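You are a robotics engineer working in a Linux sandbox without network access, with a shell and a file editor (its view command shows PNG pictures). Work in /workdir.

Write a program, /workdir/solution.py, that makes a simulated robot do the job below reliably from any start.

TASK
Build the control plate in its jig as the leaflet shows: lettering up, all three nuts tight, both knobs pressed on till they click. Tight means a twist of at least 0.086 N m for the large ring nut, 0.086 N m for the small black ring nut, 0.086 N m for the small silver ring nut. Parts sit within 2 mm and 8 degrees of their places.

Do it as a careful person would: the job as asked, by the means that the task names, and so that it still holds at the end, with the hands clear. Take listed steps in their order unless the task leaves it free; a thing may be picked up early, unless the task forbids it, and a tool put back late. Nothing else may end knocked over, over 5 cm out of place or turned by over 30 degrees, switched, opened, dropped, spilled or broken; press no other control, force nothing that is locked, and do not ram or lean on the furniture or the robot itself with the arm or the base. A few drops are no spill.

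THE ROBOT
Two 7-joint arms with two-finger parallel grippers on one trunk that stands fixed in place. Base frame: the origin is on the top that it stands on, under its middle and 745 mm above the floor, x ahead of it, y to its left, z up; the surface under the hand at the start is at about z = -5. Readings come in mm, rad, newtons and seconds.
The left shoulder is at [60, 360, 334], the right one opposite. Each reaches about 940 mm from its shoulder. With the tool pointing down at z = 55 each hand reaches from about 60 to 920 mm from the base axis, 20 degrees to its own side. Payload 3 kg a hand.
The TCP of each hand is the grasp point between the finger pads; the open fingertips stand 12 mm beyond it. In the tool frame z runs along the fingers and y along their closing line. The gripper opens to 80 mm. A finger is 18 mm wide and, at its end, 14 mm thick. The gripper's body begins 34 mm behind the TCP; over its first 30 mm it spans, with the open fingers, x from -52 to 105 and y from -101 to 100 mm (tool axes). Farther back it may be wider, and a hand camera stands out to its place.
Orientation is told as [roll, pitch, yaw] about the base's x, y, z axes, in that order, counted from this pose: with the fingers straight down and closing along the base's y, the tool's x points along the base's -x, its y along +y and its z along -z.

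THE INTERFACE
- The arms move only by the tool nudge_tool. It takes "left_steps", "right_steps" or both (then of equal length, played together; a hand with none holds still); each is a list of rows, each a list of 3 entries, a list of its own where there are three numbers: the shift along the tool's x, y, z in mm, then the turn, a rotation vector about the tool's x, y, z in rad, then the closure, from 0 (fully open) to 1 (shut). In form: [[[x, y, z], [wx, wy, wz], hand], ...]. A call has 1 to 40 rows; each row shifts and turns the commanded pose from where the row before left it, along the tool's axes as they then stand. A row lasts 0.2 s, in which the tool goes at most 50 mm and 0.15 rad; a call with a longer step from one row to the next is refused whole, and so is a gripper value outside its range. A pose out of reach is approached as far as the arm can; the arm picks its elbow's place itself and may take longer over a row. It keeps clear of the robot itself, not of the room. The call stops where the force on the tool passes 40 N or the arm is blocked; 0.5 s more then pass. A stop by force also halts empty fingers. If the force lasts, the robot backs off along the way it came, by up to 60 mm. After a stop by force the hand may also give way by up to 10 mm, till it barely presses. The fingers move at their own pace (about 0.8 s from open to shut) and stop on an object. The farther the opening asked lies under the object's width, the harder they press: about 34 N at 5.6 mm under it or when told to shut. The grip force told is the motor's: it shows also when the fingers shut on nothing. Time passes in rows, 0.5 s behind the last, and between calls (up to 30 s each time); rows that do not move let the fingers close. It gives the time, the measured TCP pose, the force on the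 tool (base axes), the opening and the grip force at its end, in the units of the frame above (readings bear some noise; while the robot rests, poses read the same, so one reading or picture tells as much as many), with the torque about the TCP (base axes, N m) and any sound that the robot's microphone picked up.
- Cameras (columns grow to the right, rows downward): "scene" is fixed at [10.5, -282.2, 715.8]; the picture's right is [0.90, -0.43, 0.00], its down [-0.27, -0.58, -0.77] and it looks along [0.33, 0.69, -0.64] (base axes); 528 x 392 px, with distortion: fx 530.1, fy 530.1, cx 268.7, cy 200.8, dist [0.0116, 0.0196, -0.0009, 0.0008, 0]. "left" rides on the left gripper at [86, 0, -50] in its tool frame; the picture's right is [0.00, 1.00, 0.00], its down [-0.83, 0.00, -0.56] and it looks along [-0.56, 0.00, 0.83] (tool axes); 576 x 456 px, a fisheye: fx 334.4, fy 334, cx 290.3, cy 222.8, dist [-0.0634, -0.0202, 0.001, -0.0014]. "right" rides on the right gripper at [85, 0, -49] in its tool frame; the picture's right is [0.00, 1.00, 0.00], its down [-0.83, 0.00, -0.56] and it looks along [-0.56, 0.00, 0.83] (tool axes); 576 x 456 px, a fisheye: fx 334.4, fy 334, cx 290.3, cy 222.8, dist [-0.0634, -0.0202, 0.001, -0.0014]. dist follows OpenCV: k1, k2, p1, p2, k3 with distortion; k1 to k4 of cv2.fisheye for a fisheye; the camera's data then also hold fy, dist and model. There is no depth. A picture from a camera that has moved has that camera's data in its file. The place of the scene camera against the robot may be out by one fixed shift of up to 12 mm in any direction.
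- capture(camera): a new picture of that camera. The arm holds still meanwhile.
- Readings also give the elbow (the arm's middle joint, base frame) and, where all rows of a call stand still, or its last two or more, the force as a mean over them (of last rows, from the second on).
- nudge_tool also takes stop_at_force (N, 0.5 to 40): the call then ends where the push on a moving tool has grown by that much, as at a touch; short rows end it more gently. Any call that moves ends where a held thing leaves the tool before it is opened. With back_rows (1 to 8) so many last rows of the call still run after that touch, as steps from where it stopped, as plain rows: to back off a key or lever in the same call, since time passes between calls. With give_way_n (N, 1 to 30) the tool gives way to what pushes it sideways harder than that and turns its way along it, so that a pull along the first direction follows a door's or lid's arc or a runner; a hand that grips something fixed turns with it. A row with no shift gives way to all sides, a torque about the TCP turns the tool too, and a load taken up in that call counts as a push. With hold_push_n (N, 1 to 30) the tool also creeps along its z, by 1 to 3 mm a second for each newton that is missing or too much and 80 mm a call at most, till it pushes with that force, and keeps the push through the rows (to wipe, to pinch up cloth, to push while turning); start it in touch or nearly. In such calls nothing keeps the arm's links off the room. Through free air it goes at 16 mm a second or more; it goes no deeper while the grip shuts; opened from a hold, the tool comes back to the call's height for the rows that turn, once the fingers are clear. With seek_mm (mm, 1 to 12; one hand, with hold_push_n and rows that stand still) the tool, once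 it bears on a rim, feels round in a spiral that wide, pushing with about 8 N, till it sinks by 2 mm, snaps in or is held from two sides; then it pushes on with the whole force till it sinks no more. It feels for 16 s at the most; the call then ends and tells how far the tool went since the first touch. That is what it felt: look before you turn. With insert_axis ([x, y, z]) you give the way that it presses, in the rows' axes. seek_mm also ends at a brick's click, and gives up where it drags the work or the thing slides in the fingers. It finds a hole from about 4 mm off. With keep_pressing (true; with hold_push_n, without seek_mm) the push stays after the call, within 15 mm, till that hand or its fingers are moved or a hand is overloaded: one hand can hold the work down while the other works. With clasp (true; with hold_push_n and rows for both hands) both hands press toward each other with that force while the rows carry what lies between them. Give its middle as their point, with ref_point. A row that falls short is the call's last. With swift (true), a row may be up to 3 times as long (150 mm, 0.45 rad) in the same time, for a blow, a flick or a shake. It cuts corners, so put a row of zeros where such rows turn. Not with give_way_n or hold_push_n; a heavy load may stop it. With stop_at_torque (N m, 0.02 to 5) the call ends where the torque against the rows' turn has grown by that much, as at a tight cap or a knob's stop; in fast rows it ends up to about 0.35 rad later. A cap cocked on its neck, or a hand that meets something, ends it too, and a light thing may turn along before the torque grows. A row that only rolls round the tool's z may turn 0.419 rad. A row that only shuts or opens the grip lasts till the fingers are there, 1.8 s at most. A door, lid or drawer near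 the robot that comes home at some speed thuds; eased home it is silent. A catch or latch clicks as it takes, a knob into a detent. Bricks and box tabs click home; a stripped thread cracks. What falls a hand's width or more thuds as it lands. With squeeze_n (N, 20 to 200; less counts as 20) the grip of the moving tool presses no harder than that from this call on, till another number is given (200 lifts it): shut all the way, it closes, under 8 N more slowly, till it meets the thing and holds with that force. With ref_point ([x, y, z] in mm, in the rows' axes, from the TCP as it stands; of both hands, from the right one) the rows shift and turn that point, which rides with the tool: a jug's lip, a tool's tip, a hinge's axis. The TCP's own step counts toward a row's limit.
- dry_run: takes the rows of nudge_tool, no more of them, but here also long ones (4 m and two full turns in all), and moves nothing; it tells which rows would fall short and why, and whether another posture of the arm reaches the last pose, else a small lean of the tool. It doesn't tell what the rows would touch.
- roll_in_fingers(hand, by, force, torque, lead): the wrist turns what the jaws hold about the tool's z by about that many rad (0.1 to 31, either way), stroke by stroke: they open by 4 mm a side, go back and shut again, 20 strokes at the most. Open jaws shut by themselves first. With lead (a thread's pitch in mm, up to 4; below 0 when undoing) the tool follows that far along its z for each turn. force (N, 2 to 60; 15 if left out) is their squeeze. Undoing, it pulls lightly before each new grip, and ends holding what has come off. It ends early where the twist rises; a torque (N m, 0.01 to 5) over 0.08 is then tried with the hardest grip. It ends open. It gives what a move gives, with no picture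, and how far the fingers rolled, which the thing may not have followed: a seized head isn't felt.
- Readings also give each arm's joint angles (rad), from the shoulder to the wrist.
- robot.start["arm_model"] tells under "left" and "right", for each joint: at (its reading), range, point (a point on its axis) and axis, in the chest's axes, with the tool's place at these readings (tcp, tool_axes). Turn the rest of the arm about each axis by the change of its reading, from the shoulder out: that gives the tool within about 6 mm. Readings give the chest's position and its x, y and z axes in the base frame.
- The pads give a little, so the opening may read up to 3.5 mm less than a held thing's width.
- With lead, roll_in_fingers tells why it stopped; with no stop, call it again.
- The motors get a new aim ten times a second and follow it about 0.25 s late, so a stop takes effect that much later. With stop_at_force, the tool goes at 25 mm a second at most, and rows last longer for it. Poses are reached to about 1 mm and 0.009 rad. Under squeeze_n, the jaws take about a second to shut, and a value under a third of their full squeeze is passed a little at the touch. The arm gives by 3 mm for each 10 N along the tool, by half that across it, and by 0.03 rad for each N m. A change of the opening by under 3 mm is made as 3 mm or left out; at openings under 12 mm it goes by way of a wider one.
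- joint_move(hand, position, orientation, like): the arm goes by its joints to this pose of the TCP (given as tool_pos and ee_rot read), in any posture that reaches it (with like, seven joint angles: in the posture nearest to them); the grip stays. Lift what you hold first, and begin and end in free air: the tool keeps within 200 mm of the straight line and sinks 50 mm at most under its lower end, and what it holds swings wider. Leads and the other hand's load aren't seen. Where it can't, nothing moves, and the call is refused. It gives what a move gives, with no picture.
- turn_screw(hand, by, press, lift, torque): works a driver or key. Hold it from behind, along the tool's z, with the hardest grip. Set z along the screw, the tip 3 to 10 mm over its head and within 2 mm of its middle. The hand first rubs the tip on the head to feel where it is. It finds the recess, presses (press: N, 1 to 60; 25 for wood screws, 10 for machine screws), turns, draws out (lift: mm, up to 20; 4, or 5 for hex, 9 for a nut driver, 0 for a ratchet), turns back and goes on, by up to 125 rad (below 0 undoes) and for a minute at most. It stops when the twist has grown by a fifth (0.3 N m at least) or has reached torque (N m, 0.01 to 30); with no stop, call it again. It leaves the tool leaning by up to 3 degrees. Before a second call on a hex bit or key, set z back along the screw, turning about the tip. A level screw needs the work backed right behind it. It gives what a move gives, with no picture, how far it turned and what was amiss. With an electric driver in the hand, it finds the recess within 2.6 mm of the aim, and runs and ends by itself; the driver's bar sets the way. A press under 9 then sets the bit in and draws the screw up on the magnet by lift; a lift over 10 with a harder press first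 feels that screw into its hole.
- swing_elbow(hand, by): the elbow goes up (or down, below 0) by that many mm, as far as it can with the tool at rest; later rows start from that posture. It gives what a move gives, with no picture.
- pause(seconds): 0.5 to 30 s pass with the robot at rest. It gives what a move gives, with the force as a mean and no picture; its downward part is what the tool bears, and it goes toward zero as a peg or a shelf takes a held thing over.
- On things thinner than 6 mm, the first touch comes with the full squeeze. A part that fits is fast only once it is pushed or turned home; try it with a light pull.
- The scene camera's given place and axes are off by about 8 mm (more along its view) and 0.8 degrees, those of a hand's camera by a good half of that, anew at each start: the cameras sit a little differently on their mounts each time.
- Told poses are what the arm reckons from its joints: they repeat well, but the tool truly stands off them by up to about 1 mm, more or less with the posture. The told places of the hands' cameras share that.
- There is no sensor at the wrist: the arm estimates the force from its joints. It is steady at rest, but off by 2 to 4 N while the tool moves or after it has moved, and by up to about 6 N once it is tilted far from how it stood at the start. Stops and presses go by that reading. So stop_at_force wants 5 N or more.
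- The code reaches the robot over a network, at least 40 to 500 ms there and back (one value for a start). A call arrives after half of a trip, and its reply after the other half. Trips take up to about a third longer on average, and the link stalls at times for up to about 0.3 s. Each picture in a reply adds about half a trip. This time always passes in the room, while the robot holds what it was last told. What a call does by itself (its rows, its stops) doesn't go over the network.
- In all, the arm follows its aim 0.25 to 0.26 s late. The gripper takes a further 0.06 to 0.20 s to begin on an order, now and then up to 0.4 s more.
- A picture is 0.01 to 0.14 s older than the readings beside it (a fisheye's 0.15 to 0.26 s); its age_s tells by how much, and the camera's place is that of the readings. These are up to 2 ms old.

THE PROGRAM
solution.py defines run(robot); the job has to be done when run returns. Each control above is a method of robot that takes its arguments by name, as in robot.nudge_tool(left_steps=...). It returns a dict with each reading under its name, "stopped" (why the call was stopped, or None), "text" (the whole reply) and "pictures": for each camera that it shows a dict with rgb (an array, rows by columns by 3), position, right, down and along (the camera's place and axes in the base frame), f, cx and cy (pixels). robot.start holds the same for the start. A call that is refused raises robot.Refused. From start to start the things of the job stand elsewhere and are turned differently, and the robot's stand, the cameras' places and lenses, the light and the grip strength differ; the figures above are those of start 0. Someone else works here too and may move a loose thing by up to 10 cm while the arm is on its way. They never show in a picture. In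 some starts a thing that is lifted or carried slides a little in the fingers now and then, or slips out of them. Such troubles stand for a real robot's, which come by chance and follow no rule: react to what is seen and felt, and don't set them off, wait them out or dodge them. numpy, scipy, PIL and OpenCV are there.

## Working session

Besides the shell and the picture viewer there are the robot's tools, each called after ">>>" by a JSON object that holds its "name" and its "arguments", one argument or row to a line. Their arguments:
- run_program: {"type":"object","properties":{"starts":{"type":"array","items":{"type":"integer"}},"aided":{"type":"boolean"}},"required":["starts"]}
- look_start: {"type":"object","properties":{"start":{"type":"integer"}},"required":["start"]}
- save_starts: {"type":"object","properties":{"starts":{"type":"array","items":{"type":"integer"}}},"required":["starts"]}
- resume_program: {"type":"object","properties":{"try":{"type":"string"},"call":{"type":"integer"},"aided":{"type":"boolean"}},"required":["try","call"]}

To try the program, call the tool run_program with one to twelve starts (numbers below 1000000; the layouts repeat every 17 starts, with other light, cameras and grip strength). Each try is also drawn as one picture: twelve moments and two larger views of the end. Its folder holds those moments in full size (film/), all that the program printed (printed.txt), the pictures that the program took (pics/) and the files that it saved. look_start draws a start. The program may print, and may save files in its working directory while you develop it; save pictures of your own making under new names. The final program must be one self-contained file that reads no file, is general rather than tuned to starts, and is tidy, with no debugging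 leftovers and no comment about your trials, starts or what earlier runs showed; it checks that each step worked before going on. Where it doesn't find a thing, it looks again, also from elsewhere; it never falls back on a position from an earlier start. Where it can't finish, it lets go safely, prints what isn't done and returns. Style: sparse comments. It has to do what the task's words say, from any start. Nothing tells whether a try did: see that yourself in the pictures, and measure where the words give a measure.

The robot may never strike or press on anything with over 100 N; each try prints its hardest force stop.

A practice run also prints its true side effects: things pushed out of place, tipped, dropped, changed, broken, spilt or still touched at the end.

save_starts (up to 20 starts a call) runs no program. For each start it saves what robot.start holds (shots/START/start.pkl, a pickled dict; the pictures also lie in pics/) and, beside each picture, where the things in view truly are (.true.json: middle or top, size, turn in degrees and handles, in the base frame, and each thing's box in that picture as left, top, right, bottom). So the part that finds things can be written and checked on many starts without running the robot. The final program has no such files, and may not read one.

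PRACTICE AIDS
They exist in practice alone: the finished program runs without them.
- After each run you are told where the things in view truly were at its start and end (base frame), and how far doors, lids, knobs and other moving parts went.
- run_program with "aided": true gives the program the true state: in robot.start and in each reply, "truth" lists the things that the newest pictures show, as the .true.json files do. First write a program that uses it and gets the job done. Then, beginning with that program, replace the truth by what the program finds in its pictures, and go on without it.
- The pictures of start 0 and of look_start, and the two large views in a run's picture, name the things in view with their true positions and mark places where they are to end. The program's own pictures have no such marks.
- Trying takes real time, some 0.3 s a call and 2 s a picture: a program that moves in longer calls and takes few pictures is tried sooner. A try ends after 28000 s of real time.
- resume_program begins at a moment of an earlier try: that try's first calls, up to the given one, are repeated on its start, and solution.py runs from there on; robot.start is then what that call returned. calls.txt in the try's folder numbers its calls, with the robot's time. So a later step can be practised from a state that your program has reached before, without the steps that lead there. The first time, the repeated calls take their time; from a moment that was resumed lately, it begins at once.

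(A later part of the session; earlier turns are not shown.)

```bash
cd /workdir; sed -n 28,38p tmp/b.txt | cut -c1-200; cp -r src tmp/src_058; cat src/p?.py > solution.py; python3 -m py_compile solution.py && echo ok; grep -n "open(\|pickle\|truth\|imwrite\|DEBUG\|dbg" solution.py; grep -n "print(" solution.py; cp solution.py tmp/final_058.py; python3 -m pyflakes solution.py 2>&1 | head
```

```text
silver nut     11s N79 J9 2.8 L0.3 [-0.  1. 54.]  | c12/1/4 w14 (227 133 29 y-158 l0)>(248 329 59 y-158 l0)3333333333333333333333333333333
black knob     12s N30 J9 1.8 L0.0 [-4. 18. 19.]  | c4/1/2 w20 (303 218 31 y-158 l-10)>(243 381 68 y-158 l-10)
cream knob     11s N26 J6 2.7 L0.3 [ 2. 19. 31.]  | c3/0/2 w20 (310 161 31 y172 l-10)>(249 329 68 y172 l-10)
== layout 7
toggle switch   8s N14 J13 7.1 L3.9 [ 8. 10. 23.]  | c8/2/4 w11 (191 629 51 y78 l0)>(251 439 61 y78 l0)
Trying again: a straight move is out of reach.
blue pot       35s N52 J34 18.1 L8.7 [-4.  2. 20.]  | c7/1/0 w8 (125 511 38 y31 l50)>(216 583 52 y-42 l50) STAGE | c6/2/3 w18 (214 585 40 y-87 l0)>(254 387 50 y-177 l0) | c7/1/3 w8 (214 585 50 y-57 l0
green pot      17s N38 J12 6.1 L0.7 [-4.  7. 47.]  | c7/1/0 w8 (142 236 38 y-62 l50)>(266 184 52 y-72 l50) STAGE | c5/1/3 w18 (264 187 40 y-27 l-0)>(257 335 50 y-177 l0)
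plate           7s N22 J7 4.5 L1.3 [-1.  0. 15.]  | c13/3/7 w36 (291 642 26 y93 l0)>(251 441 54 y93 l0)
large nut      10s N88 J6 1.7 L0.5 [ 9.  0. 54.]  | c10/2/3 w18 (216 245 32 y123 l0)>(251 439 62 y-117 l0)3333333333333333333333333333333
black nut      10s N80 J9 2.4 L0.2 [ 1.  4. 54.]  | c11/1/3 w14 (219 193 32 y-177 l0)>(254 387 62 y-147 l0)3333333333333333333333333333333
ok
1836:                print("Trying again: %s." % why)
1880:        print("Stopped: %s. Not fitted: %s." % (why, ", ".join(part.name for part in left)))
python3.13: No module named pyflakes
```

>>> {"name": "run_program", "arguments": {
  "starts": [7021,7022,7023,7024,7025,7026,7027,7028,7029]
}}

```text
start 7021: the program ran to its end; ended at 1904 s after 1004 calls; force stops 0; side effects: none; picture: runs/058_start7021/film.png
truly, at the start (base frame, mm): toggle switch middle [275.0, 622.0, 40.0], turned -94.0 degrees; blue volume pot middle [218.0, 367.0, 36.0], turned -11.0 degrees; green tone pot middle [311.0, 605.0, 36.0], turned 22.0 degrees; brass control plate middle [372.0, 570.0, 22.0], turned -94.0 degrees; large ring nut middle [254.0, 238.0, 24.0], turned -94.0 degrees; small black ring nut middle [251.0, 186.0, 24.0], turned -94.0 degrees; black dome knob middle [337.0, 202.0, 30.0], turned -94.0 degrees; small silver ring nut middle [247.0, 134.0, 24.0], turned -94.0 degrees; cream dome knob middle [333.0, 146.0, 30.0], turned -94.0 degrees; control plate leaflet middle [582.0, 290.0, 132.0], turned -85.0 degrees; alloy jig middle [308.0, 375.0, 23.0], turned -94.0 degrees; control plate work board middle [308.0, 375.0, 14.0], turned -94.0 degrees; black bobbin middle [319.0, 13.0, 19.0], turned -94.0 degrees; double-coil pickup leaflet middle [522.0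, -231.0, 132.0], turned -94.0 degrees; bar magnet middle [330.0, -88.0, 22.0], turned -94.0 degrees; cream bobbin middle [249.0, 18.0, 19.0], turned -94.0 degrees
truly, at the end (base frame, mm): toggle switch middle [313.0, 426.0, 50.0], turned -96.0 degrees; blue volume pot middle [306.0, 374.0, 46.0], turned -97.0 degrees; green tone pot middle [302.0, 322.0, 46.0], turned -96.0 degrees; brass control plate middle [309.0, 374.0, 50.0], turned -93.0 degrees; large ring nut middle [313.0, 426.0, 54.0], turned -116.0 degrees; small black ring nut middle [309.0, 374.0, 54.0], turned -122.0 degrees; black dome knob middle [309.0, 374.0, 67.0], turned -107.0 degrees; small silver ring nut middle [306.0, 322.0, 54.0], turned -105.0 degrees; cream dome knob middle [306.0, 322.0, 67.0], turned -94.0 degrees; control plate leaflet middle [582.0, 290.0, 132.0], turned -85.0 degrees; alloy jig middle [309.0, 374.0, 23.0], turned -94.0 degrees; control plate work board middle [309.0, 375.0, 14.0], turned -94.0 degrees; double-coil pickup leaflet middle [522.0, -231.0, 132.0], turned -94.0 degrees

start 7022: the program ran to its end; ended at 1857 s after 1077 calls; force stops 0; side effects: none; picture: runs/058_start7022/film.png
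truly, at the start (base frame, mm): toggle switch middle [207.0, 582.0, 33.0], turned -87.0 degrees; blue volume pot middle [136.0, 514.0, 15.0], turned -28.0 degrees; green tone pot middle [352.0, 293.0, 29.0], turned 13.0 degrees; brass control plate middle [309.0, 542.0, 15.0], turned -87.0 degrees; large ring nut middle [233.0, 198.0, 17.0], turned -87.0 degrees; small black ring nut middle [236.0, 146.0, 17.0], turned -87.0 degrees; black dome knob middle [320.0, 173.0, 23.0], turned -87.0 degrees; small silver ring nut middle [239.0, 95.0, 17.0], turned -87.0 degrees; cream dome knob middle [323.0, 117.0, 23.0], turned -87.0 degrees; alloy jig middle [270.0, 341.0, 17.0], turned -87.0 degrees; control plate work board middle [270.0, 341.0, 7.0], turned -87.0 degrees; control plate leaflet middle [558.0, 340.0, 126.0], turned -85.0 degrees; black bobbin middle [325.0, -17.0, 13.0], turned -87.0 degrees; bar magnet middle [348.0, -116.0, 16.0], turned -87.0 degrees; double-coil pickup leaflet middle [556.0, -234.0, 126.0], turned -87.0 degrees; cream bobbin middle [255.0, -21.0, 13.0], turned -87.0 degrees
truly, at the end (base frame, mm): toggle switch middle [267.0, 393.0, 43.0], turned -90.0 degrees; brass control plate middle [270.0, 342.0, 43.0], turned -87.0 degrees; large ring nut middle [267.0, 393.0, 47.0], turned -140.0 degrees; small black ring nut middle [269.0, 342.0, 47.0], turned -93.0 degrees; black dome knob middle [269.0, 342.0, 60.0], turned -87.0 degrees; small silver ring nut middle [272.0, 289.0, 47.0], turned -100.0 degrees; cream dome knob middle [272.0, 289.0, 60.0], turned -87.0 degrees; control plate leaflet middle [558.0, 340.0, 126.0], turned -85.0 degrees; alloy jig middle [270.0, 341.0, 17.0], turned -87.0 degrees; control plate work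 board middle [270.0, 341.0, 7.0], turned -87.0 degrees; double-coil pickup leaflet middle [556.0, -234.0, 126.0], turned -87.0 degrees

start 7023: the program ran to its end; ended at 1693 s after 1020 calls; force stops 0; side effects: none; picture: runs/058_start7023/film.png
truly, at the start (base frame, mm): toggle switch middle [248.0, 653.0, 39.0], turned -91.0 degrees; blue volume pot middle [365.0, 447.0, 35.0], turned -89.0 degrees; green tone pot middle [414.0, 509.0, 21.0], turned -72.0 degrees; brass control plate middle [348.0, 606.0, 20.0], turned -91.0 degrees; large ring nut middle [249.0, 268.0, 22.0], turned -91.0 degrees; small black ring nut middle [249.0, 216.0, 22.0], turned -91.0 degrees; black dome knob middle [334.0, 237.0, 28.0], turned -91.0 degrees; small silver ring nut middle [248.0, 164.0, 22.0], turned -91.0 degrees; cream dome knob middle [334.0, 181.0, 28.0], turned -91.0 degrees; control plate leaflet middle [568.0, 428.0, 131.0], turned -94.0 degrees; double-coil pickup leaflet middle [544.0, -185.0, 131.0], turned -91.0 degrees; alloy jig middle [296.0, 408.0, 22.0], turned -91.0 degrees; control plate work board middle [296.0, 408.0, 12.0], turned -91.0 degrees; bar magnet middle [343.0, -53.0, 21.0], turned -91.0 degrees; black bobbin middle [327.0, 47.0, 18.0], turned -91.0 degrees
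truly, at the end (base frame, mm): toggle switch middle [297.0, 460.0, 49.0], turned -93.0 degrees; brass control plate middle [296.0, 408.0, 48.0], turned -91.0 degrees; large ring nut middle [297.0, 460.0, 52.0], turned -87.0 degrees; small black ring nut middle [296.0, 408.0, 52.0], turned -100.0 degrees; black dome knob middle [296.0, 408.0, 65.0], turned -91.0 degrees; small silver ring nut middle [295.0, 356.0, 52.0], turned -100.0 degrees; cream dome knob middle [295.0, 356.0, 65.0], turned -85.0 degrees; control plate leaflet middle [568.0, 428.0, 131.0], turned -94.0 degrees; alloy jig middle [296.0, 408.0, 22.0], turned -91.0 degrees; control plate work board middle [296.0, 408.0, 12.0], turned -91.0 degrees; double-coil pickup leaflet middle [544.0, -185.0, 131.0], turned -91.0 degrees; black bobbin middle [327.0, 47.0, 18.0], turned -91.0 degrees

start 7024: the program ran to its end; ended at 1674 s after 1050 calls; force stops 0; side effects: none; picture: runs/058_start7024/film.png
truly, at the start (base frame, mm): toggle switch middle [260.0, 529.0, 35.0], turned -93.0 degrees; blue volume pot middle [414.0, 345.0, 17.0], turned 162.0 degrees; green tone pot middle [209.0, 301.0, 31.0], turned 146.0 degrees; brass control plate middle [357.0, 477.0, 17.0], turned -93.0 degrees; large ring nut middle [244.0, 144.0, 19.0], turned -93.0 degrees; small black ring nut middle [241.0, 92.0, 19.0], turned -93.0 degrees; black dome knob middle [327.0, 110.0, 25.0], turned -93.0 degrees; small silver ring nut middle [238.0, 40.0, 19.0], turned -93.0 degrees; cream dome knob middle [324.0, 54.0, 25.0], turned -93.0 degrees; control plate leaflet middle [563.0, 335.0, 127.0], turned -91.0 degrees; black bobbin middle [312.0, -80.0, 14.0], turned -93.0 degrees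; alloy jig middle [297.0, 281.0, 18.0], turned -93.0 degrees; control plate work board middle [297.0, 281.0, 9.0], turned -93.0 degrees; bar magnet middle [323.0, -181.0, 17.0], turned -93.0 degrees; double-coil pickup leaflet middle [518.0, -322.0, 127.0], turned -93.0 degrees; cream bobbin middle [242.0, -76.0, 14.0], turned -93.0 degrees
truly, at the end (base frame, mm): toggle switch middle [299.0, 333.0, 45.0], turned -96.0 degrees; green tone pot middle [291.0, 230.0, 41.0], turned -96.0 degrees; brass control plate middle [297.0, 281.0, 45.0], turned -93.0 degrees; large ring nut middle [299.0, 333.0, 49.0], turned -95.0 degrees; black dome knob middle [297.0, 281.0, 62.0], turned -93.0 degrees; small silver ring nut middle [294.0, 229.0, 49.0], turned -105.0 degrees; cream dome knob middle [294.0, 229.0, 62.0], turned -94.0 degrees; control plate leaflet middle [563.0, 335.0, 127.0], turned -91.0 degrees; alloy jig middle [297.0, 281.0, 18.0], turned -93.0 degrees; double-coil pickup leaflet middle [518.0, -322.0, 127.0], turned -93.0 degrees; control plate work board middle [297.0, 281.0, 9.0], turned -93.0 degrees

start 7025: the program ran to its end; ended at 1776 s after 1091 calls; force stops 0; side effects: none; picture: runs/058_start7025/film.png
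truly, at the start (base frame, mm): toggle switch middle [251.0, 680.0, 33.0], turned -91.0 degrees; blue volume pot middle [169.0, 679.0, 15.0], turned 94.0 degrees; green tone pot middle [151.0, 629.0, 15.0], turned -76.0 degrees; brass control plate middle [350.0, 632.0, 15.0], turned -91.0 degrees; large ring nut middle [249.0, 295.0, 17.0], turned -91.0 degrees; small black ring nut middle [248.0, 243.0, 17.0], turned -91.0 degrees; black dome knob middle [333.0, 263.0, 23.0], turned -91.0 degrees; small silver ring nut middle [247.0, 191.0, 17.0], turned -91.0 degrees; cream dome knob middle [332.0, 207.0, 23.0], turned -91.0 degrees; double-coil pickup leaflet middle [539.0, -161.0, 125.0], turned -91.0 degrees; black bobbin middle [324.0, 73.0, 13.0], turned -91.0 degrees; control plate leaflet middle [523.0, 388.0, 125.0], turned -94.0 degrees; bar magnet middle [339.0, -27.0, 15.0], turned -91.0 degrees; alloy jig middle [296.0, 434.0, 16.0], turned -91.0 degrees; control plate work board middle [296.0, 434.0, 7.0], turned -91.0 degrees; steel keeper bar middle [282.0, -26.0, 15.0], turned -91.0 degrees
truly, at the end (base frame, mm): toggle switch middle [297.0, 486.0, 43.0], turned -94.0 degrees; blue volume pot middle [293.0, 435.0, 39.0], turned -93.0 degrees; green tone pot middle [292.0, 383.0, 39.0], turned -94.0 degrees; brass control plate middle [296.0, 434.0, 43.0], turned -91.0 degrees; large ring nut middle [297.0, 486.0, 47.0], turned -106.0 degrees; small black ring nut middle [296.0, 434.0, 47.0], turned -107.0 degrees; black dome knob middle [296.0, 434.0, 60.0], turned -91.0 degrees; small silver ring nut middle [295.0, 382.0, 47.0], turned -100.0 degrees; cream dome knob middle [295.0, 382.0, 60.0], turned -103.0 degrees; control plate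 leaflet middle [523.0, 388.0, 125.0], turned -94.0 degrees; alloy jig middle [296.0, 434.0, 16.0], turned -91.0 degrees; control plate work board middle [296.0, 434.0, 7.0], turned -91.0 degrees; double-coil pickup leaflet middle [539.0, -161.0, 125.0], turned -91.0 degrees; black bobbin middle [324.0, 73.0, 13.0], turned -91.0 degrees; cream bobbin middle [254.0, 75.0, 13.0], turned -91.0 degrees
Trying again: a part slipped in the fingers.

start 7026: the program ran to its end; ended at 2891 s after 1383 calls; force stops 0; side effects: none; picture: runs/058_start7026/film.png
truly, at the start (base frame, mm): toggle switch middle [163.0, 619.0, 32.0], turned -83.0 degrees; blue volume pot middle [324.0, 271.0, 28.0], turned 63.0 degrees; green tone pot middle [364.0, 561.0, 1.0], turned 166.0 degrees; brass control plate middle [268.0, 585.0, 14.0], turned -83.0 degrees; large ring nut middle [214.0, 237.0, 16.0], turned -83.0 degrees; small black ring nut middle [220.0, 185.0, 16.0], turned -83.0 degrees; black dome knob middle [302.0, 217.0, 22.0], turned -83.0 degrees; small silver ring nut middle [226.0, 134.0, 16.0], turned -83.0 degrees; cream dome knob middle [309.0, 162.0, 22.0], turned -83.0 degrees; control plate leaflet middle [515.0, 411.0, 124.0], turned -89.0 degrees; double-coil pickup leaflet middle [564.0, -174.0, 124.0], turned -83.0 degrees; bar magnet middle [348.0, -69.0, 14.0], turned -83.0 degrees; black bobbin middle [320.0, 28.0, 12.0], turned -83.0 degrees; steel keeper bar middle [292.0, -76.0, 14.0], turned -83.0 degrees; cream bobbin middle [250.0, 20.0, 12.0], turned -83.0 degrees; alloy jig middle [242.0, 381.0, 15.0], turned -83.0 degrees
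truly, at the end (base frame, mm): toggle switch middle [236.0, 433.0, 42.0], turned -86.0 degrees; blue volume pot middle [239.0, 382.0, 38.0], turned -86.0 degrees; green tone pot middle [244.0, 330.0, 38.0], turned -86.0 degrees; brass control plate middle [242.0, 382.0, 42.0], turned -83.0 degrees; large ring nut middle [236.0, 433.0, 46.0], turned 10.0 degrees; small black ring nut middle [242.0, 382.0, 46.0], turned -152.0 degrees; black dome knob middle [242.0, 382.0, 59.0], turned -84.0 degrees; small silver ring nut middle [248.0, 330.0, 46.0], turned -97.0 degrees; cream dome knob middle [248.0, 330.0, 59.0], turned -83.0 degrees; control plate leaflet middle [515.0, 411.0, 124.0], turned -89.0 degrees; alloy jig middle [242.0, 382.0, 15.0], turned -84.0 degrees; control plate work board middle [242.0, 381.0, 6.0], turned -83.0 degrees; double-coil pickup leaflet middle [564.0, -174.0, 124.0], turned -83.0 degrees; mounting ring middle [287.0, -351.0, 15.0], turned -83.0 degrees
Trying again: the fingers met something beside the green pot.

start 7027: the program ran to its end; ended at 1974 s after 1076 calls; force stops 0; side effects: none; picture: runs/058_start7027/film.png
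truly, at the start (base frame, mm): toggle switch middle [242.0, 692.0, 33.0], turned -88.0 degrees; blue volume pot middle [453.0, 450.0, 2.0], turned 31.0 degrees; green tone pot middle [419.0, 697.0, 15.0], turned 76.0 degrees; brass control plate middle [344.0, 650.0, 15.0], turned -88.0 degrees; large ring nut middle [263.0, 307.0, 17.0], turned -88.0 degrees; small black ring nut middle [265.0, 255.0, 17.0], turned -88.0 degrees; black dome knob middle [349.0, 281.0, 23.0], turned -88.0 degrees; small silver ring nut middle [267.0, 203.0, 17.0], turned -88.0 degrees; cream dome knob middle [351.0, 225.0, 23.0], turned -88.0 degrees; double-coil pickup leaflet middle [579.0, -130.0, 125.0], turned -88.0 degrees; control plate leaflet middle [582.0, 408.0, 125.0], turned -93.0 degrees; alloy jig middle [302.0, 449.0, 16.0], turned -88.0 degrees; bar magnet middle [373.0, -9.0, 15.0], turned -88.0 degrees; control plate work board middle [302.0, 449.0, 7.0], turned -88.0 degrees; black bobbin middle [352.0, 91.0, 12.0], turned -88.0 degrees; steel keeper bar middle [316.0, -11.0, 15.0], turned -88.0 degrees
truly, at the end (base frame, mm): toggle switch middle [300.0, 501.0, 43.0], turned -91.0 degrees; brass control plate middle [302.0, 449.0, 43.0], turned -87.0 degrees; large ring nut middle [300.0, 501.0, 47.0], turned -111.0 degrees; small black ring nut middle [302.0, 450.0, 47.0], turned -104.0 degrees; black dome knob middle [302.0, 450.0, 60.0], turned -88.0 degrees; small silver ring nut middle [304.0, 398.0, 47.0], turned -124.0 degrees; cream dome knob middle [304.0, 398.0, 60.0], turned -89.0 degrees; control plate leaflet middle [582.0, 408.0, 125.0], turned -93.0 degrees; alloy jig middle [302.0, 450.0, 16.0], turned -88.0 degrees; control plate work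 board middle [302.0, 449.0, 7.0], turned -88.0 degrees; black bobbin middle [352.0, 91.0, 12.0], turned -88.0 degrees; cream bobbin middle [282.0, 88.0, 12.0], turned -88.0 degrees; double-coil pickup leaflet middle [579.0, -130.0, 125.0], turned -88.0 degrees

start 7028: the program ran to its end; ended at 2693 s after 1268 calls; force stops 0; side effects: none; picture: runs/058_start7028/film.png
truly, at the start (base frame, mm): toggle switch middle [194.0, 629.0, 33.0], turned -87.0 degrees; blue volume pot middle [125.0, 508.0, 15.0], turned 76.0 degrees; green tone pot middle [143.0, 238.0, 15.0], turned 73.0 degrees; brass control plate middle [295.0, 587.0, 15.0], turned -87.0 degrees; large ring nut middle [216.0, 245.0, 17.0], turned -87.0 degrees; small black ring nut middle [218.0, 193.0, 17.0], turned -87.0 degrees; black dome knob middle [302.0, 218.0, 23.0], turned -87.0 degrees; small silver ring nut middle [220.0, 141.0, 17.0], turned -87.0 degrees; cream dome knob middle [304.0, 162.0, 23.0], turned -87.0 degrees; control plate leaflet middle [498.0, 322.0, 125.0], turned -80.0 degrees; alloy jig middle [254.0, 386.0, 16.0], turned -87.0 degrees; control plate work board middle [254.0, 386.0, 7.0], turned -87.0 degrees; double-coil pickup leaflet middle [534.0, -192.0, 125.0], turned -87.0 degrees; black bobbin middle [305.0, 28.0, 13.0], turned -87.0 degrees; bar magnet middle [327.0, -71.0, 15.0], turned -87.0 degrees
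truly, at the end (base frame, mm): toggle switch middle [253.0, 438.0, 43.0], turned -90.0 degrees; brass control plate middle [255.0, 386.0, 43.0], turned -87.0 degrees; large ring nut middle [253.0, 438.0, 47.0], turned 37.0 degrees; small black ring nut middle [255.0, 386.0, 47.0], turned -80.0 degrees; black dome knob middle [255.0, 386.0, 60.0], turned -89.0 degrees; small silver ring nut middle [257.0, 334.0, 47.0], turned -99.0 degrees; cream dome knob middle [257.0, 334.0, 60.0], turned -89.0 degrees; control plate leaflet middle [498.0, 322.0, 125.0], turned -80.0 degrees; alloy jig middle [255.0, 386.0, 16.0], turned -88.0 degrees; control plate work board middle [254.0, 386.0, 7.0], turned -87.0 degrees; double-coil pickup leaflet middle [534.0, -192.0, 125.0], turned -87.0 degrees
Trying again: a straight move is out of reach.
Trying again: the large nut is not where it was.

start 7029: the program ran to its end; ended at 1874 s after 1114 calls; force stops 0; side effects: none; picture: runs/058_start7029/film.png
truly, at the start (base frame, mm): toggle switch middle [210.0, 607.0, 32.0], turned -87.0 degrees; green tone pot middle [344.0, 382.0, 28.0], turned -2.0 degrees; brass control plate middle [312.0, 567.0, 14.0], turned -87.0 degrees; large ring nut middle [236.0, 223.0, 16.0], turned -87.0 degrees; small black ring nut middle [239.0, 171.0, 16.0], turned -87.0 degrees; black dome knob middle [322.0, 198.0, 22.0], turned -87.0 degrees; small silver ring nut middle [242.0, 119.0, 16.0], turned -87.0 degrees; cream dome knob middle [325.0, 142.0, 22.0], turned -87.0 degrees; control plate leaflet middle [538.0, 374.0, 124.0], turned -97.0 degrees; alloy jig middle [273.0, 365.0, 15.0], turned -87.0 degrees; control plate work board middle [273.0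, 365.0, 6.0], turned -87.0 degrees; black bobbin middle [328.0, 8.0, 11.0], turned -87.0 degrees; double-coil pickup leaflet middle [559.0, -210.0, 124.0], turned -87.0 degrees; bar magnet middle [350.0, -91.0, 14.0], turned -87.0 degrees
truly, at the end (base frame, mm): toggle switch middle [270.0, 417.0, 42.0], turned -90.0 degrees; brass control plate middle [273.0, 365.0, 42.0], turned -87.0 degrees; large ring nut middle [270.0, 417.0, 46.0], turned -49.0 degrees; small black ring nut middle [273.0, 365.0, 46.0], turned -81.0 degrees; black dome knob middle [273.0, 365.0, 59.0], turned -87.0 degrees; small silver ring nut middle [275.0, 313.0, 46.0], turned -99.0 degrees; cream dome knob middle [275.0, 313.0, 59.0], turned -87.0 degrees; control plate leaflet middle [538.0, 374.0, 124.0], turned -97.0 degrees; alloy jig middle [273.0, 365.0, 15.0], turned -87.0 degrees; control plate work board middle [273.0, 365.0, 6.0], turned -87.0 degrees; double-coil pickup leaflet middle [559.0, -210.0, 124.0], turned -87.0 degrees
Trying again: a straight move is out of reach.
```

View /workdir/runs/058_start7024/film.png

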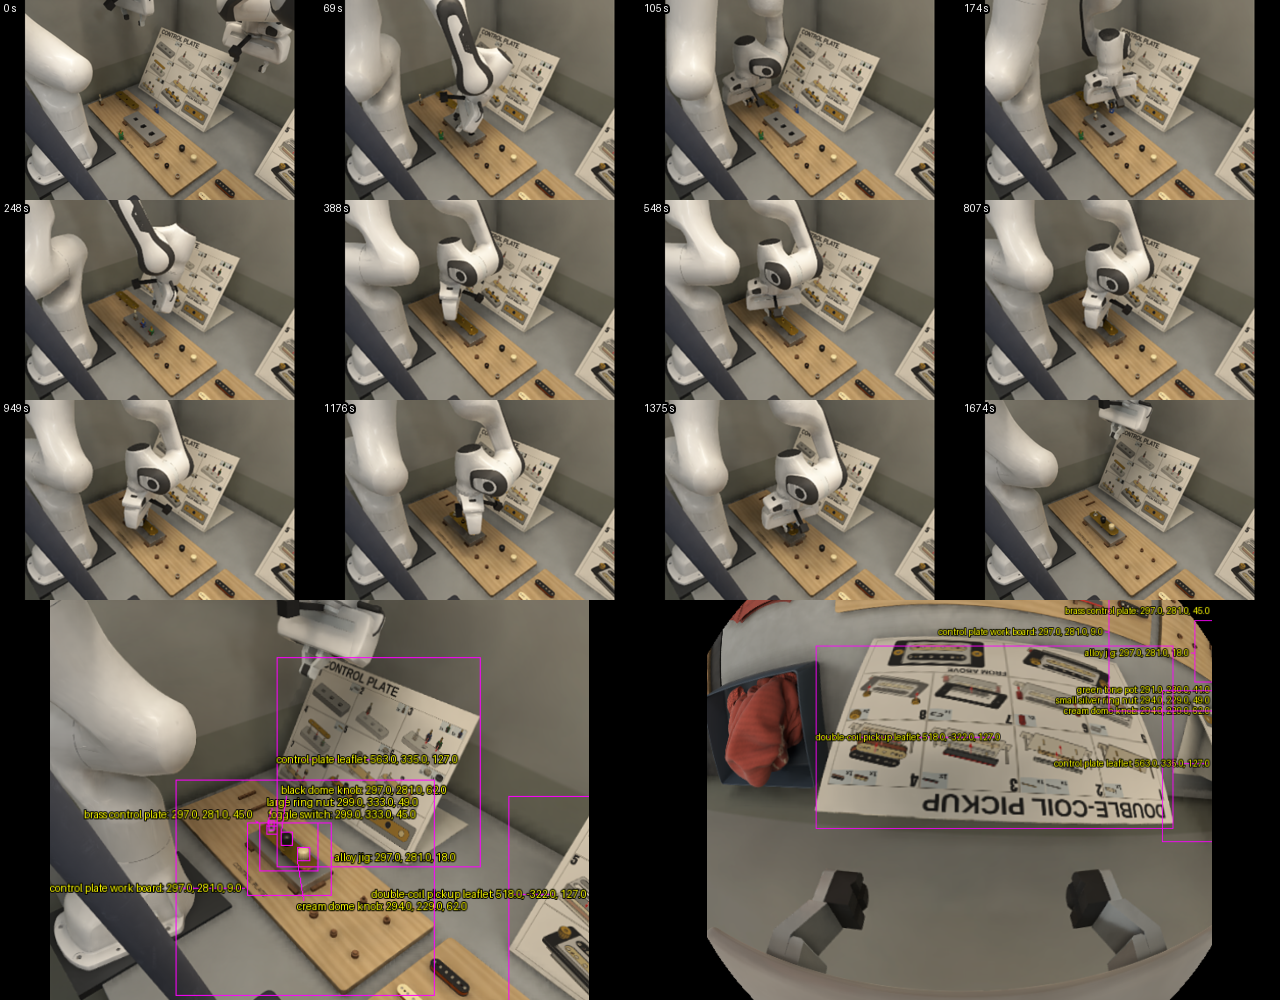

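```bash
cd /workdir; for d in runs/058_*; do echo "$d: $(cat $d/printed.txt | tr '\n' '|')"; done; ls runs/058_start7024 runs/058_start7024/film; tail -5 runs/058_start7024/calls.txt | cut -c1-250; grep -c . runs/058_start7024/calls.txt; grep -a "roll_in" runs/058_start7024/calls.txt | tail -3 | cut -c1-300
```

```text
runs/058_start7021: 
runs/058_start7022: 
runs/058_start7023: 
runs/058_start7024: 
runs/058_start7025: Trying again: a part slipped in the fingers.|
runs/058_start7026: Trying again: the fingers met something beside the green pot.|
runs/058_start7027: 
runs/058_start7028: Trying again: a straight move is out of reach.|Trying again: the large nut is not where it was.|
runs/058_start7029: Trying again: a straight move is out of reach.|
runs/058_start7024:
calls.txt
film
film.png
pics
printed.txt
solution.py

runs/058_start7024/film:
00_0s.png
01_69s.png
02_105s.png
03_174s.png
04_248s.png
05_388s.png
06_548s.png
07_807s.png
08_949s.png
09_1176s.png
10_1375s.png
11_1674s.png
1046 1668.4 s nudge_tool
1047 1668.5 s dry_run
1048 1670.1 s nudge_tool
1049 1671.8 s joint_move
1050 1673.5 s joint_move
1050
924 1507.9 s roll_in_fingers
929 1522.3 s roll_in_fingers
934 1535.0 s roll_in_fingers
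```

```bash
cd /workdir; python3 - <<'E'
import glob, cv2, numpy as np
rows=[]
tiles=[]
for d in sorted(glob.glob('runs/058_*')):
    ps=sorted(p for p in glob.glob(d+'/pics/*left.png'))
    for p in (ps[-5],ps[-1]):
        im=cv2.imread(p)[90:390,120:460]
        cv2.putText(im,d[-4:]+' '+p.split('/')[-1][:4],(5,20),0,0.6,(0,255,255),2)
        tiles.append(im)
tiles+= [np.zeros_like(tiles[0])]*(-len(tiles)%6)
cv2.imwrite('tmp/m058.png',np.vstack([np.hstack(tiles[i:i+6]) for i in range(0,len(tiles),6)]))
E
```

```text
(no output)
```

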